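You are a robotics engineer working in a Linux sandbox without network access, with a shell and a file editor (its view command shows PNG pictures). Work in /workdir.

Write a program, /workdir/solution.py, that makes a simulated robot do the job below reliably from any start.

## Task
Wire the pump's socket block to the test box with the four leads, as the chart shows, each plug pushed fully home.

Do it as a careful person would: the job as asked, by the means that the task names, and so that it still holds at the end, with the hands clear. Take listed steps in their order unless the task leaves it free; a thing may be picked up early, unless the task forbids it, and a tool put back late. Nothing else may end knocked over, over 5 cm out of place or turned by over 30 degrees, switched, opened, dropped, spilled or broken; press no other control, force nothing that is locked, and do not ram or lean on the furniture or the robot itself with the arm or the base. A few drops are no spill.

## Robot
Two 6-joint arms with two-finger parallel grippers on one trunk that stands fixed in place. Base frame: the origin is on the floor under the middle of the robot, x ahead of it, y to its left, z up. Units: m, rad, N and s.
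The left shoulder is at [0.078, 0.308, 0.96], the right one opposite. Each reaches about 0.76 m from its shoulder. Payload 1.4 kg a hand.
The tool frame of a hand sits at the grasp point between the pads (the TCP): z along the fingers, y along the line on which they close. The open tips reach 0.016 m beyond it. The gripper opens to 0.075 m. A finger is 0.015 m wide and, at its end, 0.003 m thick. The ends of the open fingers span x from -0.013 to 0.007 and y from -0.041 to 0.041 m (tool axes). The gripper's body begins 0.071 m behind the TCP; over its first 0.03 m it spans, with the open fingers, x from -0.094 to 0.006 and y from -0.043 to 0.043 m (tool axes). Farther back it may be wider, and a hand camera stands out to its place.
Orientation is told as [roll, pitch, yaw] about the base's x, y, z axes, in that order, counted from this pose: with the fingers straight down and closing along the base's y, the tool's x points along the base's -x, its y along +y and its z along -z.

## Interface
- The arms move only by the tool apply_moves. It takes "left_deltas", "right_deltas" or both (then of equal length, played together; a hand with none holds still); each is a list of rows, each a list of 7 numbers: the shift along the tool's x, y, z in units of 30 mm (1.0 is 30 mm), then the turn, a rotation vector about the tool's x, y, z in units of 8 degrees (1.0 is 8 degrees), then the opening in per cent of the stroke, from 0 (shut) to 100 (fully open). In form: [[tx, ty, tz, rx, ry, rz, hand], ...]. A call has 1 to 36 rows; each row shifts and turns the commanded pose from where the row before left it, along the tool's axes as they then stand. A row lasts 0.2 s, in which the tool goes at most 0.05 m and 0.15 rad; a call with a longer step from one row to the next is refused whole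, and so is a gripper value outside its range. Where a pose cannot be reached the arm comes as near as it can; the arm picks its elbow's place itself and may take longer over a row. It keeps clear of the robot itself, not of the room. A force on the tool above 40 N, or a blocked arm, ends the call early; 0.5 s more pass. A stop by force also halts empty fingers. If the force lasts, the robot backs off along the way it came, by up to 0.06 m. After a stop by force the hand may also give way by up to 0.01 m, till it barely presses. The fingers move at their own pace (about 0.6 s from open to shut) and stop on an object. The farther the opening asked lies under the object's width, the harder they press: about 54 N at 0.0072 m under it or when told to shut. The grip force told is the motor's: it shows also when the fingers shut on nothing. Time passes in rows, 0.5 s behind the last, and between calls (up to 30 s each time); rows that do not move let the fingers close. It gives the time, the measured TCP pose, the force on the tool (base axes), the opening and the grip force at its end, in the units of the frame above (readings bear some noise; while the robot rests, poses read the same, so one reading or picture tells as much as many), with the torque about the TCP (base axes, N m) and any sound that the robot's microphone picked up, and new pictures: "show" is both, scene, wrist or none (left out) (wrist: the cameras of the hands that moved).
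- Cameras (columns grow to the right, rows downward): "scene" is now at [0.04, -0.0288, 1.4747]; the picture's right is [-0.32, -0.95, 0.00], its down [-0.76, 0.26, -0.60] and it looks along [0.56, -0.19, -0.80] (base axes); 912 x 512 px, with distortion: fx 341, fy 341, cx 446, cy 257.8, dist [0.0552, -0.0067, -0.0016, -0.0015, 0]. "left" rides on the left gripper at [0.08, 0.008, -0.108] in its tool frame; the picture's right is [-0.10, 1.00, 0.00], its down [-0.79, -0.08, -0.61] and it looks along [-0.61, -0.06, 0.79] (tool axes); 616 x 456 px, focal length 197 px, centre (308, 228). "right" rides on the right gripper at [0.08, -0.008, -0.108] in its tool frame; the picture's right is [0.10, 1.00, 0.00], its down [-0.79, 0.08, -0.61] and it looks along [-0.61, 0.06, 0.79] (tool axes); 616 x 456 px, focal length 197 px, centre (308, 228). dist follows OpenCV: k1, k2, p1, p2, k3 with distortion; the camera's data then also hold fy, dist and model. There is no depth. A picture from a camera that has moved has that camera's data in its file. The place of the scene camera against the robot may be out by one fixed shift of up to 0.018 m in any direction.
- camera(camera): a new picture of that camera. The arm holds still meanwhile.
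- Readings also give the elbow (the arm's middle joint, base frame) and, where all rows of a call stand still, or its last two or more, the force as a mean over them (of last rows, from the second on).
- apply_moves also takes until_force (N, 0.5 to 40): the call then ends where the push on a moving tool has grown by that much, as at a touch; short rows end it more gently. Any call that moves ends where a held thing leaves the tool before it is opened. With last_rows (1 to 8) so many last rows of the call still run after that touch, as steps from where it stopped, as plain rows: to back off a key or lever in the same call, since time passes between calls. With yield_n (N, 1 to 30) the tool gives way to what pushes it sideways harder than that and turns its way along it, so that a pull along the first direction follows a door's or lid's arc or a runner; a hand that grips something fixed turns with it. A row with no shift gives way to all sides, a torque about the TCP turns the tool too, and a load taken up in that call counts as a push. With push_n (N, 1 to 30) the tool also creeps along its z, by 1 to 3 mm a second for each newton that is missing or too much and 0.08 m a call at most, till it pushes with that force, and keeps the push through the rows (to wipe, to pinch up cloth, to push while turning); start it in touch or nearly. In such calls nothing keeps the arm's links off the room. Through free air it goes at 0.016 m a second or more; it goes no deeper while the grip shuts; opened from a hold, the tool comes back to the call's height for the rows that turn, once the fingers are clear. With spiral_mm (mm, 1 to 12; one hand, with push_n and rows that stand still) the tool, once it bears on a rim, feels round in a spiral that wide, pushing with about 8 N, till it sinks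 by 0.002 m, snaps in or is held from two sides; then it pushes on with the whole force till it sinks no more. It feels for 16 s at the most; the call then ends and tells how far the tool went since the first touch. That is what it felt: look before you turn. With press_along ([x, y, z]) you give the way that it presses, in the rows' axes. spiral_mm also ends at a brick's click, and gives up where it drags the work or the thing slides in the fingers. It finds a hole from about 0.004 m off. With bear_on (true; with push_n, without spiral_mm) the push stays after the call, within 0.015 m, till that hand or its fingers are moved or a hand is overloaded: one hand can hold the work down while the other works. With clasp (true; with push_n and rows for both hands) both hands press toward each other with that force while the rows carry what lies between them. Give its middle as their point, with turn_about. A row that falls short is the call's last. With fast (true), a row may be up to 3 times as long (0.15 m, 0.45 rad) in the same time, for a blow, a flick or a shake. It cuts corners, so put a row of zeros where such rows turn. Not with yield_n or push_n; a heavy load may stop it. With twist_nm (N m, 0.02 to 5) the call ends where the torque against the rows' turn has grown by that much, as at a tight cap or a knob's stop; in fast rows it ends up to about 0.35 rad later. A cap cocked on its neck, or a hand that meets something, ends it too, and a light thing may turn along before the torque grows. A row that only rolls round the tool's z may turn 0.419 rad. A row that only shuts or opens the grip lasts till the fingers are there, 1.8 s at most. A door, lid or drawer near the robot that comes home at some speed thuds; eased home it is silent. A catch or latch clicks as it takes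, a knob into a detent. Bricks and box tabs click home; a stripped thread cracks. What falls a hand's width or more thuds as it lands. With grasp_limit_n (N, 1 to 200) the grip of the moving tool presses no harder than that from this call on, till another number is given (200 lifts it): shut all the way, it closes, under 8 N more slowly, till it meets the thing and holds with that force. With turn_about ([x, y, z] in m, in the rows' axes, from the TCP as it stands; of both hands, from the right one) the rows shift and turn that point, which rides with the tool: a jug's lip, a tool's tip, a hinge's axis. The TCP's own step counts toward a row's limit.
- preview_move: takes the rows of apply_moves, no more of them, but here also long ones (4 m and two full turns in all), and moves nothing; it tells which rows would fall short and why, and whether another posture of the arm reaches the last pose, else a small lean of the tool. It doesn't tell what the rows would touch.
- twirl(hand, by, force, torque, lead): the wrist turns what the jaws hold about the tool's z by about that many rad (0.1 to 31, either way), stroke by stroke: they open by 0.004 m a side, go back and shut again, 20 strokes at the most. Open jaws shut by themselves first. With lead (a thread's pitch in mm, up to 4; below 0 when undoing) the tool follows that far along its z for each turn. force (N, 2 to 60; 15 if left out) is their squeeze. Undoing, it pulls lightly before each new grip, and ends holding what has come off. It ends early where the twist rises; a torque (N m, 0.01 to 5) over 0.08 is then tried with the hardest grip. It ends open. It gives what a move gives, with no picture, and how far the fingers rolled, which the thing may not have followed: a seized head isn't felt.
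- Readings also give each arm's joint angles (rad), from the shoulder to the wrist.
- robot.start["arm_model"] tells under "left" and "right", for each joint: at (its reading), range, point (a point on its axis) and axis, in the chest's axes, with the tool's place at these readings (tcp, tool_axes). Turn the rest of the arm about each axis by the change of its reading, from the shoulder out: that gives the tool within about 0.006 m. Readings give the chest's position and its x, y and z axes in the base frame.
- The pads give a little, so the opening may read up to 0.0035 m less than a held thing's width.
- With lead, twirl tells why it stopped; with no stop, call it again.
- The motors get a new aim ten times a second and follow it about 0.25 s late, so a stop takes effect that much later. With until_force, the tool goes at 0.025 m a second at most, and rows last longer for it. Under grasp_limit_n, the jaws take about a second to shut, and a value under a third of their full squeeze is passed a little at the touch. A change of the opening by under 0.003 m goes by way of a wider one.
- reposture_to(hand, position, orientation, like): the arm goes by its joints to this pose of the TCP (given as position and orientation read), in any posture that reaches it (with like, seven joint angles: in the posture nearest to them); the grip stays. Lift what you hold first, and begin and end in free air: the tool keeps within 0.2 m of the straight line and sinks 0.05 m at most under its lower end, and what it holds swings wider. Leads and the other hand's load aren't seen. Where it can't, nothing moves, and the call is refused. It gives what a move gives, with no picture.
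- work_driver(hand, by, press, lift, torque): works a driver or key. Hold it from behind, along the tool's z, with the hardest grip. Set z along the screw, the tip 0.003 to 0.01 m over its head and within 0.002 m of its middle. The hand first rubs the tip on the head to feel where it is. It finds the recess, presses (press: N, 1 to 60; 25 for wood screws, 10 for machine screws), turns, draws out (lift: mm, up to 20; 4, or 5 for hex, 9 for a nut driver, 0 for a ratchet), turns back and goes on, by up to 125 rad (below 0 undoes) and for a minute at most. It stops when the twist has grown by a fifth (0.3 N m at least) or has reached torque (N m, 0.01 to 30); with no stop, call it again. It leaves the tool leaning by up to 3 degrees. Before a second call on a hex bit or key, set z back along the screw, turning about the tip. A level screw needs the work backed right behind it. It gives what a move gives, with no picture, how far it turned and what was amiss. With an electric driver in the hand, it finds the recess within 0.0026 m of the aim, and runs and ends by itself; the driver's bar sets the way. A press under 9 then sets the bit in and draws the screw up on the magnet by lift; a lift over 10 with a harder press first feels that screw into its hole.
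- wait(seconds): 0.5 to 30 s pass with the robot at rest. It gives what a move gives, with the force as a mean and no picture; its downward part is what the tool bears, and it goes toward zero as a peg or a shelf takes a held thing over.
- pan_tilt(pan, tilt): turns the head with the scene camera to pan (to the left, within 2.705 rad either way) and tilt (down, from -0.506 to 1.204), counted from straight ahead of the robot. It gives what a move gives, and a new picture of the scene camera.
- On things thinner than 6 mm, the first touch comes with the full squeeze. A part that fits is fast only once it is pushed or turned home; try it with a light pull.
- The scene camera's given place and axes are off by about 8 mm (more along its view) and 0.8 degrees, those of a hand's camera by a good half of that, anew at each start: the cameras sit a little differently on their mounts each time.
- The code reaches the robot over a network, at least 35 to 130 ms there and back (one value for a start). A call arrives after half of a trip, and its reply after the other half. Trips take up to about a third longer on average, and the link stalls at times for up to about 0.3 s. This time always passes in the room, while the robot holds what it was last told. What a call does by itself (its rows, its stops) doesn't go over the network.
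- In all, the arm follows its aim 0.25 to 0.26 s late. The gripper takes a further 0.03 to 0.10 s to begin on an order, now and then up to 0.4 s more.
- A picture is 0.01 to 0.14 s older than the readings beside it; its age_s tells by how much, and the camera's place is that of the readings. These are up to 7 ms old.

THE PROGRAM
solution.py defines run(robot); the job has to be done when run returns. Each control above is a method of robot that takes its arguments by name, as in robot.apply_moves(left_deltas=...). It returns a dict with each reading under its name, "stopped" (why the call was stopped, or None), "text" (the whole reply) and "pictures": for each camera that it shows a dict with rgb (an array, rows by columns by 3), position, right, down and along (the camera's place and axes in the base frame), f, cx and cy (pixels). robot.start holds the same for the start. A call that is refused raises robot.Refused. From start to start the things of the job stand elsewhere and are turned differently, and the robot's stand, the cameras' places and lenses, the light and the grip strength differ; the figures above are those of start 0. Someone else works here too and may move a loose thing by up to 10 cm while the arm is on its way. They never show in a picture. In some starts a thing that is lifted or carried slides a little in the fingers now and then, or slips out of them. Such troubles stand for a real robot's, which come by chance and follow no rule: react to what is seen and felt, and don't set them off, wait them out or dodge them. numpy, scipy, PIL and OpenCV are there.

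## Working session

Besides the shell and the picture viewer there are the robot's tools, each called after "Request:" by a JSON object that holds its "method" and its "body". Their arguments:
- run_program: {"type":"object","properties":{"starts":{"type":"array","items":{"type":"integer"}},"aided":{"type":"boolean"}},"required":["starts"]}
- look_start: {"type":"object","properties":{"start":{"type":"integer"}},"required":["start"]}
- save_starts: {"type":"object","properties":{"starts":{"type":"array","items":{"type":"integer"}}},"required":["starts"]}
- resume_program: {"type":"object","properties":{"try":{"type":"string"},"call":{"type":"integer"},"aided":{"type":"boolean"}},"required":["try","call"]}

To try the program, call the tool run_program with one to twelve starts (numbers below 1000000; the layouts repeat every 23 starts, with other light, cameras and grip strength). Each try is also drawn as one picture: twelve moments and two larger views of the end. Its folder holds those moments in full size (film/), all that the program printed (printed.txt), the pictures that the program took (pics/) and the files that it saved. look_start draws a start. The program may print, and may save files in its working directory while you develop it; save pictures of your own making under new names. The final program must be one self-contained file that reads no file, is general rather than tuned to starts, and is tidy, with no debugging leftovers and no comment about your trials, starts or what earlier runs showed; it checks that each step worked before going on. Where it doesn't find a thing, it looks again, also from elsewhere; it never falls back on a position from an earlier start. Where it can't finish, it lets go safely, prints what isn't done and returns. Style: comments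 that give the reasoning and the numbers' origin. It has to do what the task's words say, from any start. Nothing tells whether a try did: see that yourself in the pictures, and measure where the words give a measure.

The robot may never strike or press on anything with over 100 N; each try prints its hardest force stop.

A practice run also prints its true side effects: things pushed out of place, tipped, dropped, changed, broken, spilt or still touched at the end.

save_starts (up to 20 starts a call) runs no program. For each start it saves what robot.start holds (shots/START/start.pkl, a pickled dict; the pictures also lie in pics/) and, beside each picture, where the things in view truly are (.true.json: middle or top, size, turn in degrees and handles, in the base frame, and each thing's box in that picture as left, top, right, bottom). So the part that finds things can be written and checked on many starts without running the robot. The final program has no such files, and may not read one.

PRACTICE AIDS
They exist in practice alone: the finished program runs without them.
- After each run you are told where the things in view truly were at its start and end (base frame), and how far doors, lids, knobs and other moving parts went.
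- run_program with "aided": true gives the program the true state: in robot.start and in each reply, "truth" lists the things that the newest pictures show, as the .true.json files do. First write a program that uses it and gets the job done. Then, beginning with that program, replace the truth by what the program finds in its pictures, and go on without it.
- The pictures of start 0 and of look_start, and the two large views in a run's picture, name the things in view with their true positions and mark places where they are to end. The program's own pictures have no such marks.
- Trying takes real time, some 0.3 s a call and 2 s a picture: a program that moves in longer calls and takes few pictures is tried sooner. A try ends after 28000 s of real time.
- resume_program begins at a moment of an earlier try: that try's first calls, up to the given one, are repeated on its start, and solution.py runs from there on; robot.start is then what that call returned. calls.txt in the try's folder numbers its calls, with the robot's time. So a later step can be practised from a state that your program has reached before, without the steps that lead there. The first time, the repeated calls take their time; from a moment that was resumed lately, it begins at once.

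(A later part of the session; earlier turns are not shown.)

```bash
cd /workdir; cat src/a_geom.py src/b_panel.py src/b_room.py
```

```text
from collections import namedtuple
from functools import lru_cache
from itertools import combinations, islice, product, zip_longest

import numpy as np
import cv2
from scipy.ndimage import label
from scipy.optimize import least_squares, minimize
from scipy.spatial.transform import Rotation
from scipy.special import expit

MM = 0.001
UP = np.array([0.0, 0.0, 1.0])
inv, norm, rad = np.linalg.inv, np.linalg.norm, np.radians


def turn(vector):
    """Rotation matrix of a rotation vector."""
    return cv2.Rodrigues(np.asarray(vector, float))[0]


def turn_vector(matrix):
    return Rotation.from_matrix(matrix).as_rotvec()


def unit(v):
    return v / np.linalg.norm(v)


def frame(rotation, position):
    """A pose as a 4 x 4 matrix."""
    pose = np.eye(4)
    pose[:3, :3], pose[:3, 3] = rotation, position
    return pose


def framed(axes, position):
    """A pose from three rounded axes."""
    return frame(Rotation.from_matrix(np.transpose(axes)).as_matrix(), position)


def carry(pose, points):
    """Points given in a frame, seen from the frame in which its pose is given."""
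    return np.asarray(points) @ pose[:3, :3].T + pose[:3, 3]


def shifted(pose, x=0.0, y=0.0, z=0.0):
    return frame(pose[:3, :3], pose[:3, 3] + [x, y, z])


def nudged(pose, step):
    """The pose shifted by step[:3] and turned about its own origin by step[3:]."""
    return frame(turn(step[3:]) @ pose[:3, :3], pose[:3, 3] + step[:3])


def gap(pose, goal):
    """The step that nudges pose onto goal."""
    return np.r_[goal[:3, 3] - pose[:3, 3], turn_vector(goal[:3, :3] @ pose[:3, :3].T)]


def along(heading):
    return np.stack(np.broadcast_arrays(np.cos(heading), np.sin(heading), 0.0), -1)


def heading_of(pose):
    """Where a plug or a hand points on the bench, from the way its y axis lies."""
    return np.arctan2(-pose[0, 1], pose[1, 1])


def softened(misses):
    """Misses, in units of their noise, such that outliers pull less in a least-squares fit."""
    return (misses / (1 + (misses / 2) ** 2) ** 0.25).ravel()


def cover(corners, pixels, blur):
    """How far the convex outline round the corners covers each pixel, from 0 to 1."""
    outline = corners[cv2.convexHull(corners.astype(np.float32), returnPoints=False)[:, 0]]
    outward = (np.roll(outline, -1, 0) - outline)[:, ::-1] * [1, -1]
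    outward /= norm(outward, axis=1, keepdims=True) + 1e-9
    return expit(-(outward @ pixels.T - (outward * outline).sum(1, keepdims=True)).max(0) / blur)


class View:
    """A picture with its lens and the place from which it was taken."""

    def __init__(self, picture):
        self.rgb = picture["rgb"]
        self.pose = framed([picture["right"], picture["down"], picture["along"]], picture["position"])
        self.focal = np.array([picture["f"], picture.get("fy", picture["f"])])
        self.centre = np.array([picture["cx"], picture["cy"]]) - 0.5
        self.dist = np.array(picture.get("dist", np.zeros(5)), float)

    def pixels(self, points, pose=None):
        """Where points appear; what is behind or far beside the lens goes off the picture."""
        pose = self.pose if pose is None else pose
        local = (np.asarray(points) - pose[:3, 3]) @ pose[:3, :3]
        depth = np.maximum(local[..., 2], 1e-4)
        x, y = local[..., 0] / depth, local[..., 1] / depth
        if self.dist.any():
            k1, k2, p1, p2, k3 = self.dist
            r2 = np.minimum(x * x + y * y, 4.0)
            radial = 1 + r2 * (k1 + r2 * (k2 + r2 * k3))
            x, y = (x * radial + 2 * p1 * x * y + p2 * (r2 + 2 * x * x),
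                    y * radial + 2 * p2 * x * y + p1 * (r2 + 2 * y * y))
        return np.clip(np.stack([x, y], -1) * self.focal + self.centre, -3000, 3000)

    def sample(self, image, points):
        """The image's values at a grid of points in the room; zero off the picture."""
        at = self.pixels(points).astype(np.float32)
        return cv2.remap(image, at[..., 0], at[..., 1], cv2.INTER_LINEAR)


# ---------------------------------------------------------------- the socket panel
# The pump's block and the test box stand side by side with their faces in one plane.
# Panel frame: origin in the EARTH socket, x into the sockets, y to the left, z up.
# Figures are measured on straightened close-ups, in mm to the right of EARTH and above it.
BENCH_Z, SOCKET_Z = 0.740, 0.785
SOCKETS = {"EARTH": 0, "U": 45, "V": 90, "Z": 135,
           "L": 215, "N": 255, "PE": 295, "8 uF": 335, "12 uF": 375, "16 uF": 415}
RING_RADIUS, HOLE_RADIUS = 9.4, 2.4
# The print on the faces, a landmark a line: its middle's height, its size, its letters and their edges.
PRINT = [(20.7, 7.8, "EARTH", (-17.7, -11.4, -10.8, -3.2, -2.8, 4.2, 4.2, 10.4, 10.9, 17.6)),
         (20.7, 14.8, "U", (38.2, 51.2)), (20.7, 14.8, "V", (83.0, 96.8)), (20.7, 14.8, "Z", (129.0, 141.0)),
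         (20.7, 14.8, "L", (209.5, 221.0)), (20.7, 14.8, "N", (248.0, 261.0)),
         (20.7, 14.8, "PE", (281.8, 293.6, 296.2, 308.3)),
         (20.6, 11.8, "8uF", (317.3, 326.0, 332.3, 340.6, 342.8, 351.6)),
         (20.5, 9.6, "12uF", (357.5, 364.2, 364.8, 371.5, 376.3, 383.0, 384.6, 392.0)),
         (20.5, 9.6, "16uF", (397.5, 404.2, 404.8, 411.5, 416.3, 423.0, 424.6, 432.0)),
         (-28.1, 14.8, "PU", (38.2, 50.0, 52.3, 65.0)), (-28.1, 14.8, "MP", (67.5, 82.4, 85.3, 97.0)),
         (-28.3, 14.4, "TE", (263.2, 275.2, 277.0, 288.7)), (-28.3, 14.4, "ST", (290.3, 302.5, 303.4, 315.3)),
         (-28.3, 14.4, "BOX", (322.8, 335.0, 336.6, 351.0, 352.2, 365.8)),
         (57.0, 14.4, "ISO", (316.8, 320.0, 322.0, 334.5, 336.0, 350.2)),
         (57.0, 14.4, "TED", (378.0, 390.0, 391.0, 402.7, 405.0, 417.5))]
# Pen strokes of each letter, as digit pairs on a grid from 0 to 8, left to right and bottom to top.
STROKES = {"U": "08 02 20 60 82 88", "V": "08 40 88", "Z": "08 88 00 80", "L": "08 00 80",
           "N": "00 08 80 88", "P": "00 08 68 87 85 53 03", "E": "88 08 04 74 04 00 80",
           "M": "00 08 40 88 80", "T": "08 88 48 40", "S": "87 58 28 06 15 73 82 60 30 01",
           "B": "00 08 58 76 54 04 54 82 60 00", "O": "30 02 06 38 58 86 82 50 30",
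           "X": "00 88 44 08 80", "I": "40 48", "D": "00 08 48 86 82 40 00", "A": "00 48 80 72 12",
           "R": "00 08 68 86 54 04 44 80", "H": "00 08 04 84 88 80", "F": "88 08 04 74 04 00",
           "u": "06 01 30 82 86 80", "1": "06 48 40 00 80", "2": "06 28 68 86 00 80",
           "6": "77 48 16 02 30 60 82 65 04", "8": "44 06 28 68 86 44 02 20 60 82 44"}
SHEET_LEFT, SHEET_TOP, SHEET_SIZE = -70, 100, (550, 180)


def panel_point(right, up=0.0, out=0.0):
    """Panel coordinates (m) of a place given in mm to the right, up and out of the faces."""
    return np.stack(np.broadcast_arrays(-out * MM, -right * MM, up * MM), -1).astype(float)


def draw_faces(scale):
    """The bright print of the faces, with scale pixels a mm, and the boxes round its landmarks."""
    fine = 8
    sheet = np.zeros((SHEET_SIZE[1] * fine, SHEET_SIZE[0] * fine), np.uint8)

    def at(right, up):
        return round((right - SHEET_LEFT) * fine - 0.5), round((SHEET_TOP - up) * fine - 0.5)

    marks = []
    for right in SOCKETS.values():
        cv2.circle(sheet, at(right, 0), round(RING_RADIUS * fine), 255, -1)
        cv2.circle(sheet, at(right, 0), round(HOLE_RADIUS * fine), 0, -1)
        marks.append((right - 12, right + 12, -12, 11.5))
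    for middle, size, letters, edges in PRINT:
        pen = 0.185 * size
        for letter, left, right in zip(letters, edges[::2], edges[1::2]):
            line = [at(left + pen / 2 + int(a) / 8 * (right - left - pen), middle + (int(b) / 8 - 0.5) * (size - pen))
                    for a, b in STROKES[letter].split()]
            cv2.polylines(sheet, [np.array(line)], False, 255, round(pen * fine))
        marks.append((edges[0] - 1.5, edges[-1] + 1.5, middle - 9.5, middle + 9.5))
    size = (round(SHEET_SIZE[0] * scale), round(SHEET_SIZE[1] * scale))
    return cv2.resize(sheet, size, interpolation=cv2.INTER_AREA).astype(np.float32), marks


def peak(scores):
    """The best score of a match and its (column, row), refined by a parabola."""
    row, column = np.unravel_index(np.argmax(scores), scores.shape)
    if not (0 < row < scores.shape[0] - 1 and 0 < column < scores.shape[1] - 1):
        return 0.0, np.array([column, row], float)
    spot = [index + 0.5 * (a - c) / min(a - 2 * b + c, -1e-9) for index, (a, b, c) in
            ((column, scores[row, column - 1:column + 2]), (row, scores[row - 1:row + 2, column]))]
    return scores[row, column], np.array(spot)


class Faces:
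    """Finds a camera's place against the panel from the rings and the print."""
    SCALE = 2

    def __init__(self):
        sheet, self.marks = draw_faces(self.SCALE)
        self.sheet = cv2.GaussianBlur(sheet, (0, 0), 0.8 * self.SCALE)
        rows, columns = np.indices(sheet.shape)
        self.grid = panel_point(SHEET_LEFT + (columns + 0.5) / self.SCALE, SHEET_TOP - (rows + 0.5) / self.SCALE)
        self.filled = {}  # the sockets that hold a plug, with its colour

    def straighten(self, view, pose):
        at = view.pixels(self.grid, pose).astype(np.float32)
        # White and yellow print is bright in red; the faces and the green bench are dark in it.
        return cv2.remap(view.rgb[..., 0].astype(np.float32), at[..., 0], at[..., 1], cv2.INTER_CUBIC)

    def matches(self, flat, reach, least):
        """For each landmark, its scores over all shifts up to reach (mm)."""
        n = round(reach * self.SCALE)
        for (left, right, bottom, top), socket in zip_longest(self.marks, SOCKETS):
            c0, c1 = (round((v - SHEET_LEFT) * self.SCALE) for v in (left, right))
            r0, r1 = (round((SHEET_TOP - v) * self.SCALE) for v in (top, bottom))
            window = flat[r0 - n:r1 + n, c0 - n:c1 + n]
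            scores = cv2.matchTemplate(window, self.sheet[r0:r1, c0:c1], cv2.TM_CCOEFF_NORMED)
            if socket not in self.filled and window.std() > 5 and scores.max() > least:
                yield self.grid[r0:r1, c0:c1].mean((0, 1)), scores

    def locate(self, view, guess, shift, tilt):
        """The camera's pose in the panel frame, the landmarks that agree with it, and their pixels.

        shift (m) and tilt (rad) tell how far the guessed pose may be out.
        """
        nothing = guess, np.zeros((0, 3)), np.zeros((0, 2))
        reach = min(30, round(3 * shift / MM))
        maps = [s for _, s in self.matches(self.straighten(view, guess), reach, 0.6)]
        if len(maps) < 3:
            return nothing
        # The shift that most landmarks vote for; the slack lets them differ by perspective.
        votes = sum(cv2.GaussianBlur(cv2.dilate(np.maximum(s - 0.5, 0), np.ones((11, 11))), (0, 0), 3) for s in maps)
        column, row = peak(votes)[1] / self.SCALE - reach
        step = np.r_[-panel_point(column, -row), 0, 0, 0]
        for reach in (8, 4, 2.5):
            pose = nudged(guess, step)
            model, seen = [], []
            for middle, scores in self.matches(self.straighten(view, pose), reach, 0.7):
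                score, spot = peak(scores)
                column, row = spot / self.SCALE - reach
                if score > (0.9 if abs(middle[2]) < 0.005 else 0.8) - 0.02 * (reach - 2.5):
                    model.append(middle)
                    seen.append(view.pixels(middle + panel_point(column, -row), pose))
            if len(model) < 3:
                return nothing
            model, seen = np.array(model), np.array(seen)

            def misfit(x, noise=0.2 * reach / 2.5):
                return np.r_[softened((view.pixels(model, nudged(guess, x)) - seen) / noise), x[:3] / shift, x[3:] / tilt]

            step = least_squares(misfit, step, x_scale=0.01).x
        pose = nudged(guess, step)
        agree = norm(view.pixels(model, pose) - seen, axis=1) < 0.7
        return pose, model[agree], seen[agree]

    def search(self, view):
        """The panel's pose on the bench as a distant view shows it, and how well it matches."""
        sheet = cv2.GaussianBlur(self.sheet, (0, 0), 1.5 * self.SCALE)[130:280:4, 80:1020:4]
        model = self.grid[130:280:4, 80:1020:4]
        red = view.rgb[..., 0].astype(np.float32)

        def placed(x):
            return frame(turn([0, 0, x[2]]), [x[0], x[1], SOCKET_Z])

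        rows, columns = np.indices((110, 620))
        wall = panel_point(2.0 * columns - 620, 110 - 2.0 * rows)
        found = []
        for ahead in np.arange(0.40, 0.66, 0.05):
            for heading in np.radians(np.arange(-24, 25, 3)):
                plane = placed([ahead, 0, heading])
                scores = cv2.matchTemplate(view.sample(red, carry(plane, wall)), sheet, cv2.TM_CCOEFF_NORMED)
                row, column = np.unravel_index(np.argmax(scores), scores.shape)
                middle = panel_point(200.0)
                ray = carry(plane, wall[row, column] - model[0, 0] + middle) - view.pose[:3, 3]
                spot = view.pose[:3, 3] + ray * (SOCKET_Z - view.pose[2, 3]) / ray[2] - plane[:3, :3] @ middle
                found.append((scores[row, column], spot[0], spot[1], heading))

        def mismatch(x):
            return -cv2.matchTemplate(view.sample(red, carry(placed(x), model)), sheet, cv2.TM_CCOEFF_NORMED)[0, 0]

        first = np.array(max(found)[1:])
        simplex = first + np.r_[[np.zeros(3)], np.diag([0.004, 0.004, 0.02])]
        best = minimize(mismatch, first, method="Nelder-Mead", options={"initial_simplex": simplex, "xatol": 2e-4})
        return placed(best.x), -best.fun


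# ---------------------------------------------------------------- what stands on the bench
BENCH = BENCH_Z - SOCKET_Z  # the bench top in the panel frame
BENCH_EDGE = -0.228
# Boxes round the fixed things in the panel frame, measured on pictures: x from, to, y from, to, top.
FIXTURES = np.array([[0.000, 0.048, -0.165, 0.030, 0.040],    # socket block
                     [0.000, 0.073, -0.440, -0.190, 0.080],   # test box
                     [0.010, 0.060, -0.456, -0.440, -0.022],  # its bracket
                     [0.040, 0.110, -0.190, 0.000, -0.020],   # wires behind the block
                     [0.103, 0.265, -0.250, 0.047, -0.032],   # the pump's board
                     [0.135, 0.235, -0.215, 0.040, 0.085],    # its motor
                     [0.135, 0.235, -0.190, 0.020, 0.160],    # its heads
                     [0.070, 0.500, -0.410, -0.390, -0.034],  # mains cable
                     [0.300, 0.500, -0.330, 0.110, 0.400],    # chart
                     [0.265, 0.500, 0.345, 0.520, 0.040],     # bin
                     [0.400, 0.500, -1.000, 1.000, 0.060]])   # back board


@lru_cache
def hand_balls(width):
    """Balls (x, y, z, radius in tool axes) along the edges of fingers and body, on the camera and on the wrist."""
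    balls = [(0.08, 0.0, -0.108, 0.032)] + [(-0.044, 0.0, z, 0.045) for z in (-0.14, -0.18, -0.22)]
    # From the body to the fingertips: z, the x of the front edge, and half the width.
    levels, fronts = [-0.101, -0.071, -0.044, -0.024, -0.004, 0.016], [-0.094, -0.094, -0.065, -0.044, -0.023, -0.002]
    halves = np.maximum(width / 2 + np.array([0.0, 0.02, 0.018, 0.011, 0.007, 0.003]), [0.043, 0.043, 0, 0, 0, 0])
    for z in [*np.arange(-0.101, 0.01, 0.01), 0.016]:
        xs, ys = np.linspace(np.interp(z, levels, fronts), 0.007, 7), np.linspace(-1, 1, 7) * np.interp(z, levels, halves)
        balls += [(x, y, z, 0.0) for x, y in product(xs, ys) if x in xs[[0, -1]] or y in ys[[0, -1]]]
    return np.array(balls)


def clearances(pose, balls, boxes):
    """How far the balls of a hand stay from each box; below zero inside it."""
    x, y, z = carry(pose, balls[:, :3]).T[:, :, None]
    out = np.array([np.maximum(boxes[:, 0] - x, x - boxes[:, 1]), np.maximum(boxes[:, 2] - y, y - boxes[:, 3]), z - boxes[:, 4]])
    return (norm(np.maximum(out, 0), axis=0) + np.minimum(out.max(0), 0) - balls[:, 3:]).min(0)


def between(pose, goals, pace):
    """Poses along straight lines through the goals, at most pace apart."""
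    path = []
    for goal in goals:
        step = gap(pose, goal)
        count = int(np.ceil(max(norm(step[:3]) / pace, norm(step[3:]) / min(0.12, 4 * pace), 1)))
        path += [nudged(pose, step * i / count) for i in range(1, count + 1)]
        pose = goal
    return path
```

```bash
cd /workdir; cat src/c_arm.py
```

```text
# ---------------------------------------------------------------- the arms
FINGERS_DOWN = np.diag([-1.0, 1.0, -1.0])
JOINTS = [0, 1, 3, 4, 5, 6]  # the third of the seven readings is a dummy
STROKE = 0.075
PLAY = np.array([0.003, 0.001, 0.001, 0.001, 0.002, 0.0])  # a link trails its motor's reading by this (rad)
# Friction holds a joint this far (rad) behind its command; the shoulder by more for each m that the wrist is out.
FRICTION, SHOULDER_FRICTION = np.array([0.0035, 0.003, 0.0155, 0.0155, 0.015, 0.012]) + PLAY, 0.049
STIFFNESS = np.array([80.0, 80.0, 80.0, 10.0, 10.0, 10.0])  # N m per rad of lag
SAG = np.array([0.0, 0.025, 0.025, 0.11, 0.17, 0.0])  # unread give, in rad per m of the hand's lever about the joint
TIPS = np.array([0.003, 0.0, 0.012])  # between the fingertips, in tool axes
HEEL = np.array([0.009, 0.0, 0.018])  # the corner of the fingertips that meets the bench
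WRIST, SPAN = np.array([-0.044, 0.0, -0.166]), 0.63  # where the last two axes meet, and its farthest from the shoulder


def hand_axes(heading, tilt, roll=0.0):
    """Tool axes with the fingers leaning forward by tilt, rolled about the level heading."""
    return turn([0, 0, heading]) @ turn([roll, 0, 0]) @ turn([0, -tilt, 0]) @ FINGERS_DOWN


def finger(side, width):
    """Corners of the last 40 mm of a finger in tool axes: a wedge, as the hand's camera shows it."""
    return np.array([[x * MM, side * (width / 2 + (y + 0.2) * MM), z * MM]
                     for z, xs, thick in ((16, (-2.3, 7), 3), (-24, (-43.5, 7.7), 10)) for x in xs for y in (0, thick)])


class Chain:
    """The kinematics of one arm."""

    def __init__(self, model, chest):
        self.rest = np.array(model["at"])[JOINTS]
        self.low, self.high = np.array(model["range"])[JOINTS].T
        self.points = carry(chest, np.array(model["point"])[JOINTS])
        self.axes = np.array([unit(chest[:3, :3] @ a) for a in np.array(model["axis"])[JOINTS]])
        self.tool = chest @ framed(model["tool_axes"], model["tcp"])

    def forward(self, angles):
        """The tool's pose and its Jacobian (shift of the TCP, then turn, in base axes)."""
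        pose, points, axes = np.eye(4), [], []
        for point, axis, angle in zip(self.points, self.axes, angles - self.rest):
            points.append(carry(pose, point))
            axes.append(pose[:3, :3] @ axis)
            rotation = turn(axis * angle)
            pose = pose @ frame(rotation, point - rotation @ point)
        pose = pose @ self.tool
        return pose, np.r_[np.cross(axes, pose[:3, 3] - np.array(points)).T, np.transpose(axes)]

    def torques(self, angles, force, point):
        """The joints' torques from a force (base axes) at a point of the tool."""
        pose, jacobian = self.forward(angles)
        return jacobian.T @ np.r_[force, np.cross(pose[:3, :3] @ point, force)]

    def friction(self, angles):
        return FRICTION + SHOULDER_FRICTION * self.torques(angles, -UP, WRIST) * [0, 1, 0, 0, 0, 0]

    def sag(self, angles):
        return SAG * self.torques(angles, -UP, [0, 0, -0.14])

    def inverse(self, goal, angles):
        """Joint angles for a pose, and whether they reach it."""
        weight = np.array([1, 1, 1, 0.2, 0.2, 0.2])
        for _ in range(40):
            pose, jacobian = self.forward(angles)
            miss, jacobian = gap(pose, goal) * weight, jacobian * weight[:, None]
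            if norm(miss) < 5e-5:
                break
            step = jacobian.T @ np.linalg.solve(jacobian @ jacobian.T + 1e-5 * np.eye(6), miss)
            angles = np.clip(angles + step * min(1, 0.4 / np.abs(step).max()), self.low, self.high)
        return angles, norm(miss) < 1e-3


class Arm:
    """One arm with its camera. Poses are true ones in the panel frame, commands are in the robot's terms."""

    def __init__(self, robot, side):
        self.robot, self.side, self.sign = robot, side, 1 if side == "left" else -1
        start = robot.start
        self.chain = Chain(start["arm_model"][side], framed(start["chest axes"], start["chest position"]))
        self.base, self.offsets, self.trim = np.eye(4), np.zeros(6), np.eye(4)
        self.command, self.bias, self.heard, self.other = None, np.zeros(6), "", None
        self.take(start)
        self.mount = inv(self.reading) @ View(start["pictures"][side]).pose
        self.opening, self.cargo, self.ahead = STROKE, np.zeros((0, 4)), 0.0
        self.sightings, self.fitted = [], np.zeros(15)

    def take(self, reply):
        self.reply = reply
        self.heard += "".join(line for line in reply["text"].splitlines() if line.startswith("heard"))
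        axes = Rotation.from_euler("xyz", reply[self.side + "_orientation"]).as_matrix() @ FINGERS_DOWN
        self.reading = frame(axes, reply[self.side + "_position"])
        if self.command is None or reply["stopped"]:  # a stop puts both arms' commands about where their tools are
            self.command, self.load = self.reading, np.zeros(6)
        motors = self.chain.inverse(self.reading, np.array(reply[self.side + "_joint angles"])[JOINTS])[0]
        lead = self.chain.inverse(self.command, motors)[0] - motors - self.bias
        self.angles = motors - PLAY * np.clip(2 * lead / self.chain.friction(motors), -1, 1)
        self.width, self.squeeze = reply[self.side + "_width"], reply[self.side + "_grasp_force"]

    def place(self, angles):
        return self.trim @ self.base @ self.chain.forward(angles + self.offsets + self.chain.sag(angles))[0]

    @property
    def pose(self):
        return self.place(self.angles)

    def solve(self, goal, angles):
        angles, reached = self.chain.inverse(inv(self.trim @ self.base) @ goal, angles + self.offsets)
        return angles - self.offsets - self.chain.sag(angles - self.offsets), reached

    def posture(self, goal, bend=0.6):
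        """Joint angles for a pose with some travel to spare, or None; the elbow is straight at 0.43 rad."""
        wrist = carry(inv(self.base) @ goal, WRIST) - self.chain.points[0]
        if norm(wrist) > SPAN:
            return None
        swing = -np.arctan2(wrist[1], wrist[0])
        angles, reached = self.solve(goal, np.array([swing, 0.6, 1.8, 0.3, 1.57, swing + heading_of(goal)]))
        spare = np.minimum(angles - self.chain.low, self.chain.high - angles).min()
        return angles if reached and angles[2] > bend and spare > 0.08 else None

    def rows(self, commands, most=(0.049, 0.145)):
        """The rows of apply_moves that lead from the present command through these, each within most (m, rad)."""
        rows, pose = [], self.command
        for command in commands:
            leap = gap(pose, command)
            for left in range(int(max(norm(leap[:3]) / most[0], norm(leap[3:]) / most[1])), -1, -1):
                following = nudged(pose, gap(pose, command) / (left + 1))
                step = inv(pose) @ following
                rows.append([*(step[:3, 3] / 0.03), *(turn_vector(step[:3, :3]) / rad(8)), 100 * self.opening / STROKE])
                pose = following
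        return np.array(rows).tolist()

    def reaches(self, commands):
        outline = self.rows(commands[::-1 - len(commands) // 30][::-1], (1.0, 3.0))
        return "short" not in self.robot.preview_move(**{self.side + "_deltas": outline})["text"]

    def send(self, commands, load):
        """Runs commands, and tells whether they all ran. load is the lag that the last one holds in store."""
        for first in range(0, len(commands), 24):
            batch = commands[first:first + 24]
            rows = self.rows(batch)
            self.command, self.load = batch[-1], load
            for row in range(0, len(rows), 36):
                self.take(self.robot.apply_moves(**{self.side + "_deltas": rows[row:row + 36]}))
                if self.reply["stopped"]:
                    self.other.take(self.reply)
                    return False
                if "out of reach" in self.reply["text"]:
                    self.regain()
                    return False
        return True

    def regain(self):
        """A row that falls short leaves the command unknown; a move by the joints to where the tool is sets it anew."""
        position, orientation, like = (self.reply[self.side + name] for name in ("_position", "_orientation", "_joint angles"))
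        self.command = None
        try:
            self.take(self.robot.reposture_to(hand=self.side, position=position, orientation=orientation, like=like))
        except self.robot.Refused:
            self.take(self.reply)

    def routes(self, goal, boxes):
        """Ways to goal that stay clear of the boxes, the shortest first, as lists of poses.

        They run straight in the joints, so all of a way is within reach, and slowly near a box.
        """
        balls, last = np.r_[hand_balls(max(self.opening, self.width)), self.cargo], self.posture(goal)
        if last is None:
            return
        least = np.minimum(clearances(self.pose, balls, boxes), clearances(goal, balls, boxes)).clip(None, 0.015) - 0.003

        @lru_cache(None)
        def leg(angles, end):
            angles, path, rooms = np.array(angles), [], np.zeros(1)
            while np.abs(end - angles).max() > 1e-6:
                angles = angles + (end - angles) * min(1, np.clip(1.5 * rooms.min(), 0.025, 0.08) / np.abs(end - angles).max())
                path.append(self.place(angles))
                rooms = clearances(path[-1], balls, boxes)
                if (rooms < least).any():
                    return None
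            return path

        def corners(pose):
            poses = [shifted(pose, x=-back, z=rise) for back, rise in product((0.0, 0.06, 0.12, -0.06), (0.02, 0.06, 0.11, 0.17))]
            return [tuple(angles) for angles in map(self.posture, poses) if angles is not None]

        first, last = tuple(self.angles), tuple(last)
        if leg(first, last) is not None:
            yield leg(first, last) or [goal]
        ways = list(product([first], [first, *corners(self.pose)], [last, *corners(goal)], [last]))[1:]
        for _, out, back, _ in sorted(ways, key=lambda way: norm(np.diff(way, axis=0), axis=1).sum()):
            if all(leg(*ends) is not None for ends in ((first, out), (back, last), (out, back))):
                yield leg(first, out) + leg(out, back) + leg(back, last)

    def travel(self, goal, boxes, pace=0.049):
        """Goes to goal through free air, and tells whether it got there. A lasting miss is learned as a bias."""
        for path in islice(self.routes(goal, boxes), 0, 24, 3):
            commands = self.plan(path, pace, np.zeros(6))
            if self.reaches(commands):
                arrived = self.send(commands, np.zeros(6))
                if arrived:
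                    self.bias = np.clip(self.bias + 0.4 * (self.solve(goal, self.angles)[0] - self.angles), -0.03, 0.03)
                return arrived
        return False

    def plan(self, goals, pace, load):
        """Commands that lead the tool along straight lines through the goals, ahead of friction and by load more.

        A joint that goes on keeps the lead that it has now. One that turns back starts with too
        little, so that small corrections close in from one side.
        """
        angles, commands, friction = self.angles, [], self.chain.friction(self.angles)
        lead = self.chain.inverse(self.command, angles + self.load)[0] - angles - self.bias - self.load
        lead, mark = np.clip(lead, -friction - 0.012, friction + 0.012), angles
        path = between(self.pose, goals, pace)
        path += path[-1:] * (int(np.abs(load - self.load).max() / 0.04) - len(path))
        for i, pose in enumerate(path, 1):
            angles = self.solve(pose, angles)[0]
            way, friction = np.sign(angles - mark) * (np.abs(angles - mark) > 0.001), self.chain.friction(angles)
            extra = (np.maximum(lead * way, 0.75 * friction) - friction) * np.exp(-np.abs(angles - mark) / 0.1)
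            lead, mark = np.where(way == 0, [lead, mark], [way * (friction + extra), angles])
            commands.append(self.chain.forward(angles + lead + self.bias + self.load + (load - self.load) * i / len(path))[0])
        return commands + commands[-1:]

    def move(self, *goals, pace=0.01, push=(0.0, 0.0, 0.0), at=(0.0, 0.0, 0.0)):
        """Goes straight through the goals and ends with a push (N) at a point in tool axes.

        The joints are springs. To push without turning the hand, each is led by the lag that its
        share of the force needs.
        """
        angles = self.solve(goals[-1], self.angles)[0] + self.offsets
        load = self.chain.torques(angles, self.base[:3, :3].T @ push, at) / STIFFNESS
        commands = self.plan(goals, pace, load)
        small = max(norm(gap(self.command, command)[:3]) for command in commands) < 0.025
        return (small or self.reaches(commands)) and self.send(commands, load)

    def settle(self, goal, within):
        """Goes to a nearby goal in free air, and makes up what friction leaves over, to within (m, by axis)."""
        for _ in range(4):
            if not self.move(goal):
                return False
            step = gap(self.pose, goal)
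            if (np.abs(step[:3] @ turn([0, 0, heading_of(goal)])) < within).all() and norm(step[3:]) < 0.03:
                break
        return True

    def grip(self, opening):
        self.opening = opening
        return self.send([self.command], self.load)

    def look(self):
        view = View(self.robot.camera(camera=self.side)["pictures"][self.side])
        view.pose = self.pose @ self.mount
        return view

    def find_mount(self, view, mount):
        """The camera's place on the hand, corrected by the outlines of the fingertips against the bench."""
        green = view.rgb[..., 1].astype(float) - view.rgb[..., 0]
        leads = cv2.dilate(np.uint8((np.ptp(view.rgb, axis=2) > 35) & (view.rgb.argmax(2) != 1)), np.ones((5, 5)))
        step = np.zeros(6)
        for radius, blur in ((30, 3), (16, 1), (16, 0.5)):
            disc = np.mgrid[-radius:radius + 1, -radius:radius + 1].reshape(2, -1).T
            windows = []
            for side in (1, -1):
                tip = view.pixels([0.003, side * (self.width / 2 + 0.002), 0.009], nudged(mount, step))
                pixels = disc[norm(disc, axis=1) < radius] + tip.round().astype(int)
                pixels = pixels[leads[pixels[:, 1], pixels[:, 0]] == 0]
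                values = green[pixels[:, 1], pixels[:, 0]]
                low, high = np.percentile(values, [3, 70])
                windows.append((finger(side, self.width), pixels, 1 - np.clip((values - low) / (high - low), 0, 1.1)))

            def misfit(x):
                misses = [(cover(view.pixels(corners, nudged(mount, x)), pixels, blur) - seen) / 0.3
                          for corners, pixels, seen in windows]
                return np.concatenate([*misses, x[:3] / 0.005, x[3:] / 0.008])

            step = least_squares(misfit, step, x_scale=0.005, diff_step=1e-3, max_nfev=15).x
        return nudged(mount, step)

    def calibrate(self, base, mount):
        """Fits the base's place, the joints' offsets and the camera's turn to all sightings of the panel.

        The fingertips fix the camera's mount but for a small turn about them.
        """
        spread = np.r_[0.03, 0.03, 0.008, 0.01, 0.015, 0.04, [0.04] * 6, [0.008] * 3]
        bent = [angles + self.chain.sag(angles) for angles, *_ in self.sightings]

        def misfit(x):
            self.base, self.offsets = nudged(base, x[:6]), x[6:12]
            self.mount = frame(turn(x[12:]), TIPS - turn(x[12:]) @ TIPS) @ mount
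            misses = [x / spread]
            for angles, (_, view, model, seen) in zip(bent, self.sightings):
                miss = view.pixels(model, self.base @ self.chain.forward(angles + self.offsets)[0] @ self.mount) - seen
                # Play in the joints shifts a whole picture by half a pixel; a landmark's own noise is less.
                misses += [softened(miss.mean(0) / 0.5), softened((miss - miss.mean(0)) / 0.15)]
            return np.concatenate(misses)

        self.fitted = least_squares(misfit, self.fitted, x_scale=spread, method="lm").x
        misfit(self.fitted)
```

```bash
cd /workdir; cat src/c_leads.py src/d_plan.py
```

```text
# ---------------------------------------------------------------- seeing the leads
# Each colour in the plane of (red - green, blue - green), after dividing by the bench's own colour:
# its direction and tolerance (deg), and its strength in a pixel that is half lead and half bench.
TINTS = {"red": (2, 16, 0.75), "yellow": (-36, 22, 0.55), "blue": (96, 35, 0.45), "green": (-144, 40, 0.24)}
# A plug along its own x, from the barrel's middle: barrel, sleeve, first bit of cable (from, to, radius).
PLUG_PARTS = np.array([[-18, 18, 7], [-28, -18, 3.75], [-36, -28, 2.4]]) * MM
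PLUG_RADIUS, PLUG_TIP, SLEEVE, CABLE_RADIUS = 0.007, 0.034, 0.028, 0.0024
ABOUT = np.diag([-1.0, -1.0, 1.0, 1.0])  # turns a lying thing end for end
RING = np.array([[0, np.cos(a), np.sin(a)] for a in np.arange(12) * np.pi / 6])
PLUG_RINGS = np.array([np.r_[RING * radius + [back, 0, 0], RING * radius + [front, 0, 0]] for back, front, radius in PLUG_PARTS])
CELL, MAP_REACH = 0.0015, 0.42


def lying(x, y, heading, radius=PLUG_RADIUS):
    """The pose of a plug or a piece of cable that lies on the bench."""
    return frame(turn([0, 0, heading]), [x, y, BENCH + radius])


def propped(x, y, heading, pitch):
    """The pose of a plug whose cable holds its tail up, so that it rests on its barrel's front edge or on its pin."""
    height = max(radius * np.cos(pitch) + ahead * np.sin(pitch) for radius, ahead in ((PLUG_RADIUS, 0.018), (0.002, PLUG_TIP)))
    return frame(turn([0, 0, heading]) @ turn([0, pitch, 0]), [x, y, BENCH + height])


def plug_cover(view, pose, pixels, blur):
    return np.max([cover(part, pixels, blur) for part in view.pixels(carry(pose, PLUG_RINGS))], axis=0)


def plug_stencils():
    """For every 15 degrees of heading, a kernel that favours a barrel with a cable behind and nothing around."""
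    rows, columns = (np.indices((71, 71)) - 35) * CELL / MM
    for heading in rad(np.arange(0, 360, 15)):
        x = rows * np.cos(heading) + columns * np.sin(heading)
        y = np.abs(columns * np.cos(heading) - rows * np.sin(heading))
        zones = [(1.0, (np.abs(x) < 17) & (y > 3) & (y < 6.5)), (0.3, (x > -40) & (x < -22) & (y < 2.5)),
                 (-0.4, (np.abs(x) < 20) & (y > 12) & (y < 16)), (-0.5, (x > 30) & (x < 44) & (y < 6))]
        yield heading, sum(weight * zone / zone.sum() for weight, zone in zones).astype(np.float32)


STENCILS = list(plug_stencils())


class Sight:
    """What a picture shows of the leads: for each colour an image from 0 to 1, and the same as a map of the bench."""

    def __init__(self, view, seated):
        self.view = view
        rgb = cv2.GaussianBlur(view.rgb.astype(np.float32), (0, 0), 0.6)
        red, green, blue = rgb.transpose(2, 0, 1)
        bench = np.median(rgb[(green > 1.25 * red) & (green > 1.1 * blue) & (green > 45)], axis=0).astype(np.float32)
        red, green, blue = (rgb / bench).transpose(2, 0, 1)
        chroma = (red - green + 1j * (blue - green)) / ((red + green + blue) / 3 + 0.15)
        self.images = {}
        for colour, (direction, tolerance, half) in TINTS.items():
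            astray = np.angle(chroma * np.exp(-1j * rad(direction))) / rad(tolerance)
            strength = np.clip(0.5 + (np.abs(chroma) / half - 1) / 1.3, 0, 1)
            self.images[colour] = (strength * np.clip(1.5 * (1 - astray ** 2), 0, 1)).astype(np.float32)
        # The dark faces mirror the bench in the green lead's tint, but are far dimmer.
        self.images["green"] *= np.clip((green - 0.35) / 0.2, 0, 1)
        self.bench = np.clip(2 - np.abs(chroma) / 0.14, 0, 1) * np.clip((green - 0.3) / 0.2, 0, 1)

        eye = view.pose[:3, 3]
        self.corner = np.array([BENCH_EDGE, eye[1] - MAP_REACH])
        rows, columns = np.indices((round(0.58 / CELL), round(2 * MAP_REACH / CELL)))
        grid = np.dstack([self.corner[0] + rows * CELL, self.corner[1] + columns * CELL, np.full(rows.shape, BENCH + 0.005)])
        at = view.pixels(grid).astype(np.float32)
        self.known = np.uint8((norm(grid - eye, axis=2) < 0.62) & (np.abs(at - view.centre) < view.centre).all(2))
        tall = [np.array(list(product(box[:2], box[2:4], (BENCH, box[4])))) for box in FIXTURES if box[4] > BENCH + 0.012]
        for corners in tall + [carry(plug, 1.2 * PLUG_RINGS.reshape(-1, 3)) for plug in seated]:
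            self.blank(self.known, self.ground(corners))
        self.maps = {colour: cv2.remap(image, at[..., 0], at[..., 1], cv2.INTER_LINEAR) * self.known
                     for colour, image in self.images.items()}

    def ground(self, points):
        """The places on the maps that these points cover."""
        eye = self.view.pose[:3, 3]
        return eye + (points - eye) * (eye[2] - BENCH - 0.005) / np.maximum(eye[2] - points[:, 2:], 0.003)

    def blank(self, chart, points):
        """Clears a map within the outline round some points."""
        cells = (points[:, :2] - self.corner)[:, ::-1] / CELL
        cv2.fillConvexPoly(chart, cv2.convexHull(cells.round().astype(np.int32)), 0)

    def at(self, chart, points):
        """A map's values at a two-dimensional array of points."""
        cells = ((points[..., :2] - self.corner) / CELL).astype(np.float32)
        return cv2.remap(chart, cells[..., 1], cells[..., 0], cv2.INTER_LINEAR)

    def fit(self, colour, placed, spread):
        """Fits a plug's outline to the picture. placed(x) is its pose, spread that of x round zero.

        Returns x and how well outline and colour agree, from 0 to 1. What is neither this colour
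        nor the bench may hide the plug, and counts for little.
        """
        x, image = np.zeros(len(spread)), self.images[colour]
        for blur, margin in ((1.2, 7), (0.5, 3)):
            near = np.zeros(image.shape, np.uint8)
            for part in self.view.pixels(carry(placed(x), PLUG_RINGS)):
                cv2.fillConvexPoly(near, cv2.convexHull(part.round().astype(np.int32)), 1)
            rows, columns = np.nonzero(cv2.dilate(near, np.ones((2 * margin + 1,) * 2)))
            if not 60 < len(rows) < 20000:
                return x, 0.0
            pixels, seen = np.c_[columns, rows].astype(float), image[rows, columns]
            weight = np.clip(seen + self.bench[rows, columns], 0.3, 1)

            def misfit(x):
                return np.r_[weight * (plug_cover(self.view, placed(x * spread), pixels, blur) - seen), 0.5 * x]

            x = least_squares(misfit, x / spread + 1e-3, max_nfev=7, xtol=2e-3).x * spread
        model = plug_cover(self.view, placed(x), pixels, blur)
        return x, weight @ np.minimum(model, seen) / (weight @ np.maximum(model, seen))

    def refit(self, colour, plug, pitch=0.0):
        """The agreement and the pose of a plug that appears about where this one does, if it has that pitch."""
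        eye = self.view.pose[:3, 3]
        share = (propped(0, 0, 0, pitch)[2, 3] - eye[2]) / (plug[2, 3] - eye[2])
        first = np.r_[(eye + share * (plug[:3, 3] - eye))[:2], heading_of(plug)]
        step, agreement = self.fit(colour, lambda x: propped(*(first + x), pitch), np.array([0.005, 0.005, 0.25]))
        return agreement, propped(*(first + step), pitch)

    def plugs(self, colour):
        """The plugs of a colour that lie on the bench, as (agreement, pose), the clearest first."""
        scores = np.array([cv2.filter2D(self.maps[colour], -1, stencil) for _, stencil in STENCILS])
        best, found = scores.max(0), []
        for _ in range(4):
            row, column = np.unravel_index(np.argmax(best), best.shape)
            if best[row, column] < 0.45:
                break
            heading = STENCILS[scores[:, row, column].argmax()][0]
            agreement, pose = self.refit(colour, lying(*(self.corner + CELL * np.array([row, column])), heading))
            found.append((agreement, pose))
            self.blank(best, carry(pose, [[x, y, 0] for x in (-0.05, 0.03) for y in (-0.009, 0.009)]))
            cv2.circle(best, (int(column), int(row)), 5, 0, -1)
        found.sort(key=lambda item: -item[0])
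        return [(agreement, pose) for i, (agreement, pose) in enumerate(found)
                if not any((np.abs(carry(inv(other), pose[:3, 3])[:2]) < [0.034, 0.009]).all() for _, other in found[:i])]

    def trace(self, colour, plug):
        """Poses every 10 mm along the cable from a plug's sleeve on, each with its x toward that plug."""
        point, heading, line = carry(plug, [-SLEEVE, 0, 0]), heading_of(plug) + np.pi, []
        turns = rad(np.arange(-45, 46, 3))
        for _ in range(38):
            rays = point + np.linspace(0.004, 0.022, 7)[:, None, None] * along(heading + turns)
            strength = self.at(self.maps[colour], rays).mean(0) * (1 - 0.25 * turns ** 2)
            if strength.max() < 0.18:
                break
            weights = np.maximum(strength - 0.85 * strength.max(), 0)
            heading += turns @ weights / weights.sum()
            point = point + 0.01 * along(heading)
            line.append(lying(*point[:2], heading + np.pi, CABLE_RADIUS))
        return line

    def beside(self, colour, piece):
        """How far to its left a piece of a lead really is, within 25 mm, or None. Of several strands the nearest counts."""
        across = np.linspace(-0.025, 0.025, 51)
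        strip = carry(piece, np.dstack([*np.meshgrid(np.linspace(-0.005, 0.005, 5), across), np.zeros((51, 5))]))
        profile = self.view.sample(self.images[colour], strip).mean(1)
        strands, count = label(profile > 0.3)
        middles = [np.average(across, weights=profile * (strands == i + 1)) for i in range(count)]
        return min(middles, key=abs, default=None)

    def passing(self, colour):
        """Where on the maps a cable passes, also where it is hidden: it shows within 7 to 15 mm on two opposite sides."""
        rows, columns = np.indices((21, 21)) - 10
        rays = []
        for x, y, _ in along(rad(np.arange(0, 360, 15))):
            ray = (rows * x + columns * y > 4.5) & (np.hypot(rows, columns) < 10) & (np.abs(columns * x - rows * y) < 0.8)
            rays.append(cv2.filter2D(self.maps[colour], -1, np.float32(ray / ray.sum())) > 0.4)
        return (np.array(rays) & (np.roll(rays, 11, 0) | np.roll(rays, 12, 0))).any(0)

    def covering(self, colour, other):
        """How much of a lead another one hides where they cross, less the reverse, in mm^2. A crossing makes about 23."""
        return (self.maps[other] - self.maps[colour])[self.passing(colour) & self.passing(other)].sum() * (CELL / MM) ** 2

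    def crowding(self, hand, near, far, plug, ignored=None):
        """From 0 to 1, how much lies in the way of fingers that shut from far to near, but for the plug itself."""
        x, y = np.meshgrid(np.linspace(-0.008, 0.008, 5), [*np.linspace(near, far, 4), far + 0.003, far + 0.006])
        ground = lying(*carry(hand, HEEL)[:2], heading_of(hand), 0.003)
        worst = 0.0
        for side in (1, -1):
            points = carry(ground, np.dstack([x, side * y, 0 * x]))
            leads = np.max([self.view.sample(image, points) for colour, image in self.images.items() if colour != ignored], axis=0)
            if plug is not None:
                own = plug_cover(self.view, plug, self.view.pixels(points).reshape(-1, 2), 1.0)
                leads = leads * (own.reshape(x.shape) < 0.15)
            worst = max(worst, (leads.T * [1, 1, 1, 1, 0.7, 0.3]).max(1).mean())
        return worst


# ---------------------------------------------------------------- choosing what to do next
# The chart. Earth goes on first, then the leads that lie next to the boxes, as they are in the others' way.
# Each lead goes first into the socket that is nearer to where it lies.
CHART = {"green": ("EARTH", "PE"), "yellow": ("12 uF", "Z"), "blue": ("V", "N"), "red": ("L", "U")}
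MIDDLE = -0.205  # y of the panel's middle; the boxes end 0.245 m to either side of it
# The fingers' front edge slopes by 44 degrees: at this tilt it is upright and clears the faces,
# and the camera still clears the bench.
TILT = rad(44)
PLUG_OPENING, CABLE_OPENING = 0.026, 0.022  # 6 mm and 8 mm to spare on either side
CABLE_LENGTH = 0.40
HOME = -0.016  # x of a barrel's middle when its front is against the socket
STAGE = -0.09  # x of the hand where a carried plug is lined up with its socket

# One end of a lead: how doubtful it is, its plug's pose, its traced cable, and whether the plug itself shows.
End = namedtuple("End", "doubt plug line seen")


def cheapest(ways, default=None):
    return min(ways, key=lambda way: way[0], default=default)


def astride(thing, tilt, swing=0.0):
    """The hand's pose with its fingertips on the bench, on either side of a lying thing's origin."""
    axes = hand_axes(heading_of(thing) + swing, tilt)
    return frame(axes, [*thing[:2, 3], BENCH] - axes @ HEEL)


def grasp_of(plug, swing=0.0):
    """The fingers take the barrel just behind its middle, so that they stay off the face when it is home."""
    return plug @ inv(lying(0, 0, 0)) @ astride(lying(-0.004, 0, 0), TILT, swing)


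HELD = inv(grasp_of(lying(0, 0, 0))) @ lying(0, 0, 0)  # a plug's pose in tool axes


def seat(socket, roll=0.0, out=0.0):
    """The pose of a plug in a socket."""
    return frame(turn([roll, 0, 0]), panel_point(SOCKETS[socket]) + [HOME - out, 0, 0])


def trailing(plug, anchor, length):
    """Where a plug comes to lie when that much of its cable is drawn to an anchor, like a string."""
    sleeve = plug[:2, 3] - SLEEVE * plug[:2, 0]
    travel = norm(sleeve - anchor) - length
    if travel <= 0:
        return plug
    way = unit(sleeve - anchor)
    facing = unit(plug[:2, 0] + np.expm1(travel / 0.04) * way)
    return lying(*(sleeve - travel * way + SLEEVE * facing), np.arctan2(facing[1], facing[0]))


def towed(plug, socket):
    """Where a plug is drawn, round the boxes' corner if need be, when its mate is carried to a socket."""
    anchor, length = np.array([STAGE - 0.05, seat(socket)[1, 3]]), CABLE_LENGTH - 0.01
    side = np.sign(plug[1, 3] - MIDDLE)
    to_corner, to_plug = [-0.005, MIDDLE + side * 0.245] - anchor, plug[:2, 3] - anchor
    if plug[0, 3] > 0 and side * (to_corner[0] * to_plug[1] - to_corner[1] * to_plug[0]) < 0:
        anchor, length = anchor + to_corner, length - norm(to_corner)
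    return trailing(plug, anchor, length)


def is_cable(thing):
    return thing[2, 3] < BENCH + 2 * CABLE_RADIUS


def opening_for(thing, hand):
    """The fingers open wider for a thing that lies askew between them; they turn it straight as they shut."""
    skew = round(np.tan(heading_of(hand) - heading_of(thing)) ** 2, 1)
    return CABLE_OPENING + 0.01 * skew if is_cable(thing) else PLUG_OPENING + 0.02 * skew


def lift_for(piece):
    """A cable is dragged low, so that its plugs trail on the bench; a plug is lifted over the other cables."""
    return 0.012 if is_cable(piece) else 0.035


def grasps(sight, plug, arms, solids):
    """Ways to take a plug that shows, as (cost, arm, hand pose)."""
    for swing in rad([0, -10, 10, -20, 20, -30, 30, -40, 40]):
        hand = grasp_of(plug, swing)
        opening = opening_for(plug, hand)
        room = clearances(hand, hand_balls(opening), solids).min()
        for arm in arms if room > 0.004 else []:
            angles = arm.posture(hand, 0.8)
            if angles is not None:
                awkward = abs(swing) + swing ** 2 + 40 * max(0.014 - room, 0) + 0.5 * max(1.3 - angles[2], 0)
                yield awkward + 4 * sight.crowding(hand, PLUG_RADIUS + 0.003, opening / 2, plug), arm, hand


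class Outlook:
    """Weighs what can be done about one lead, as one picture shows it. A drag costs about 1.

    The hand needs 0.17 m of free bench behind a plug, and room at its sides. A plug that lacks
    it, lies too far away, or would be towed against a box by its mate, is first dragged out by its cable.
    """

    def __init__(self, job, sight, colour, socket):
        self.job, self.sight, self.colour, self.socket = job, sight, colour, socket
        self.solids, self.foreseen = job.solids(), {}
        self.able = [arm for arm in job.arms if job.roll_for(arm, socket) is not None]
        self.seated = [seat(socket) for socket in CHART[colour] if socket in job.faces.filled]
        self.ends = sorted(self.find_ends(), key=lambda end: end.doubt)[:2 - len(self.seated)]
        self.takes = [cheapest(grasps(sight, end.plug, self.able if end.seen else [], self.solids), (np.inf, None, None))
                      for end in self.ends]
        self.takes = [(cost + job.regret("take", end.plug), arm, hand) for end, (cost, arm, hand) in zip(self.ends, self.takes)]

    def find_ends(self):
        """The plugs in sight, and one that is guessed from where the cable of a known one runs out."""
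        ends = []
        for agreement, plug in self.sight.plugs(self.colour):
            line = self.sight.trace(self.colour, plug)
            # A plug agrees with its outline by 0.65 or more; a raised cable, which looks thick, by up to 0.6.
            doubt = 25 * max(0.67 - agreement, 0) + 0.5 * max(3 - len(line), 0) + self.job.regret("look", plug)
            note("   seen", self.colour, pp(plug), "%.2f" % agreement, len(line), "doubt %.1f" % doubt)
            if doubt < 4:
                ends.append(End(doubt, plug, line, True))
        if self.seated:
            start, on = self.sight.ground(carry(self.seated[0], [[-SLEEVE - 0.008, 0, 0], [-SLEEVE - 0.025, 0, -0.003]]))
            facing = unit(start - on)
            line = self.sight.trace(self.colour, lying(*(start + SLEEVE * facing)[:2], np.arctan2(facing[1], facing[0])))
        else:
            line = cheapest(ends).line if ends else []
        if len(line) >= 22:
            line = [piece @ ABOUT for piece in line[::-1]]
            rest = min(CABLE_LENGTH - 0.01 * len(line), 0.06)
            unseen = [line[0] @ frame(np.eye(3), [x, 0, 0]) for x in np.arange(rest, 0.005, -0.01)]
            plug = lying(*carry(line[0], [rest + SLEEVE, 0, 0])[:2], heading_of(line[0]))
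            ends.append(End(2.5, plug, [None] * len(unseen) + line, False))
        return ends

    def hard(self, plug):
        """The cost of a plug that can't be taken: more than a drag, and the more the farther it is from a good place."""
        side = 1 if plug[1, 3] > MIDDLE else -1
        beside = any(arm.sign == side for arm in self.able)
        haven = [-0.02, MIDDLE + side * 0.36] if beside else [-0.13, MIDDLE - side * 0.15]
        return 2.6 + 4 * norm(plug[:2, 3] - haven)

    def prospect(self, plug):
        """The cost of taking a plug at a place that is only foreseen, and so gets wider margins."""
        cell = tuple(np.round([plug[0, 3] / 0.015, plug[1, 3] / 0.015, heading_of(plug) / 0.2]))
        if cell not in self.foreseen:
            hand, costs = grasp_of(plug), [self.hard(plug)]
            room = clearances(hand, hand_balls(PLUG_OPENING), self.solids).min()
            for angles in (arm.posture(hand, 1.0) for arm in self.able if room > 0.012):
                if angles is not None:
                    costs.append(30 * max(0.035 - room, 0) + max(1.3 - angles[2], 0) + 0.25 * abs(heading_of(plug))
                                 + 5 * max(-0.05 - plug[0, 3], 0) + self.sight.crowding(hand, 0.015, 0.018, None, self.colour))
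            self.foreseen[cell] = min(costs)
        return self.foreseen[cell]

    def orders(self, plugs):
        """With the loose plugs at these places: for each, the cost of taking it first and its mate after it."""
        def cost(i, plug, later):
            as_seen = self.takes[i][0] + later if plug is self.ends[i].plug else np.inf
            return min(as_seen, self.prospect(plug) if later or plug is not self.ends[i].plug else self.hard(plug))

        return [cost(i, first, 0) + sum(cost(j, towed(mate, self.socket), 1) for j, mate in enumerate(plugs) if j != i)
                for i, first in enumerate(plugs)]

    def pinch(self, piece, plug):
        """The best way to pinch a piece of a lead, as (cost, arm, hand pose), or None."""
        ways = []
        for about, swing, tilt in product((0, np.pi), rad([0, -25, 25, -40, 40]), rad([20, 10, 35])):
            hand = astride(piece, tilt, about + swing)
            room = clearances(hand, hand_balls(opening_for(piece, hand)), self.solids).min()
            if room > 0.008 and np.cos(heading_of(hand)) > -0.35:
                ways.append((1.6 * swing ** 2 + 0.4 * abs(tilt - rad(20)) + 40 * max(0.018 - room, 0), hand))
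        for cost, hand in sorted(ways, key=lambda way: way[0]):
            for arm in sorted(self.job.arms, key=lambda arm: -arm.sign * (piece[1, 3] - MIDDLE)):
                if arm.posture(hand, 0.8) is not None:
                    crowd = self.sight.crowding(astride(piece, TILT), 0.007, opening_for(piece, hand) / 2 - 0.001, plug)
                    return cost + 4 * crowd + self.job.regret("pinch", piece), arm, hand
        return None

    def outcome(self, end, length, held):
        """Where the loose plugs come to lie when a piece, that far behind the plug of an end, is dragged to held."""
        plugs = []
        for other in self.ends:
            ahead = length if other is end else length - CABLE_LENGTH
            stiff = np.clip(ahead, -0.03, 0.03)  # so much on either side of the fingers stays straight
            plugs.append(trailing(other.plug, carry(held, [stiff, 0, 0])[:2], abs(ahead - stiff)) if ahead else held)
        return plugs

    def drags(self):
        """Ways to drag the lead, as (cost, arm, piece, hand at the pinch and at the end). The piece may be a plug itself."""
        for end in self.ends:
            for count, piece in list(enumerate([end.plug if end.seen else None, *end.line]))[:23:2]:
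                way, length = None if piece is None else self.pinch(piece, end.plug if end.seen else None), 0.01 * count
                if way is None:
                    continue
                cost, arm, hand = way
                for facing, far in product(rad(np.arange(-135, 136, 22.5)), (0.04, 0.07, 0.11, 0.15, 0.19, 0.24)):
                    # Near its plug the cable is turned along the way, so that the plug trails straight; a plug is turned ahead.
                    twist = np.angle(np.exp(1j * (facing * (count > 0) - heading_of(piece)))) * (count < 12)
                    step = np.r_[-far * along(facing), 0, 0, np.clip(twist, -0.6, 0.6)]
                    held = nudged(piece, step)
                    if (held[0, 3] > BENCH_EDGE + 0.04 and abs(held[1, 3] - MIDDLE) < 0.53 and
                            all(norm(held[:2, 3] - plug[:2, 3]) < CABLE_LENGTH - length - 0.02 for plug in self.seated)):
                        plugs = self.outcome(end, length, held)
                        if any(norm(plug[:2, 3] - other.plug[:2, 3]) > 0.02 for plug, other in zip(plugs, self.ends)):
                            effort = 0.7 + cost + 1.5 * far + 1.5 * (count == 0)
                            yield effort + min(self.orders(plugs)), arm, piece, hand, nudged(hand, step), plugs[0]

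    def options(self):
        """What to do, as (cost, method, its arguments). The cost counts from the lead as it lies now."""
        if not self.ends:
            return
        orders = self.orders([end.plug for end in self.ends])
        doubt = sum(end.doubt for end in self.ends) + 3 * (2 - len(self.seated) - len(self.ends))
        note("   orders", np.array(orders), np.array([take[0] for take in self.takes]), [pp(end.plug) for end in self.ends if not end.seen])
        for end, order, (cost, arm, hand) in zip(self.ends, orders, self.takes):
            if arm is not None:
                extra = max(cost - self.hard(end.plug), 0)
                yield doubt + extra + order - min(orders), self.job.fit_plug, (arm, self.colour, self.socket, end.plug, hand, self.sight)
        if min(orders) > 1.3:
            balls = hand_balls(CABLE_OPENING)
            for cost, arm, piece, hand, goal, plug in sorted(self.drags(), key=lambda way: way[0]):
                path = between(shifted(hand, z=lift_for(piece)), [shifted(goal, z=lift_for(piece)), goal], 0.02)
                if all(clearances(pose, balls, self.solids).min() > 0.004 for pose in path) and arm.posture(goal, 0.7) is not None:
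                    note("   drag", "%.1f" % cost, pp(hand), pp(goal), "->", pp(plug))
                    yield doubt + cost - min(orders), self.job.drag, (arm, self.colour, piece, hand, goal)
                    break
```

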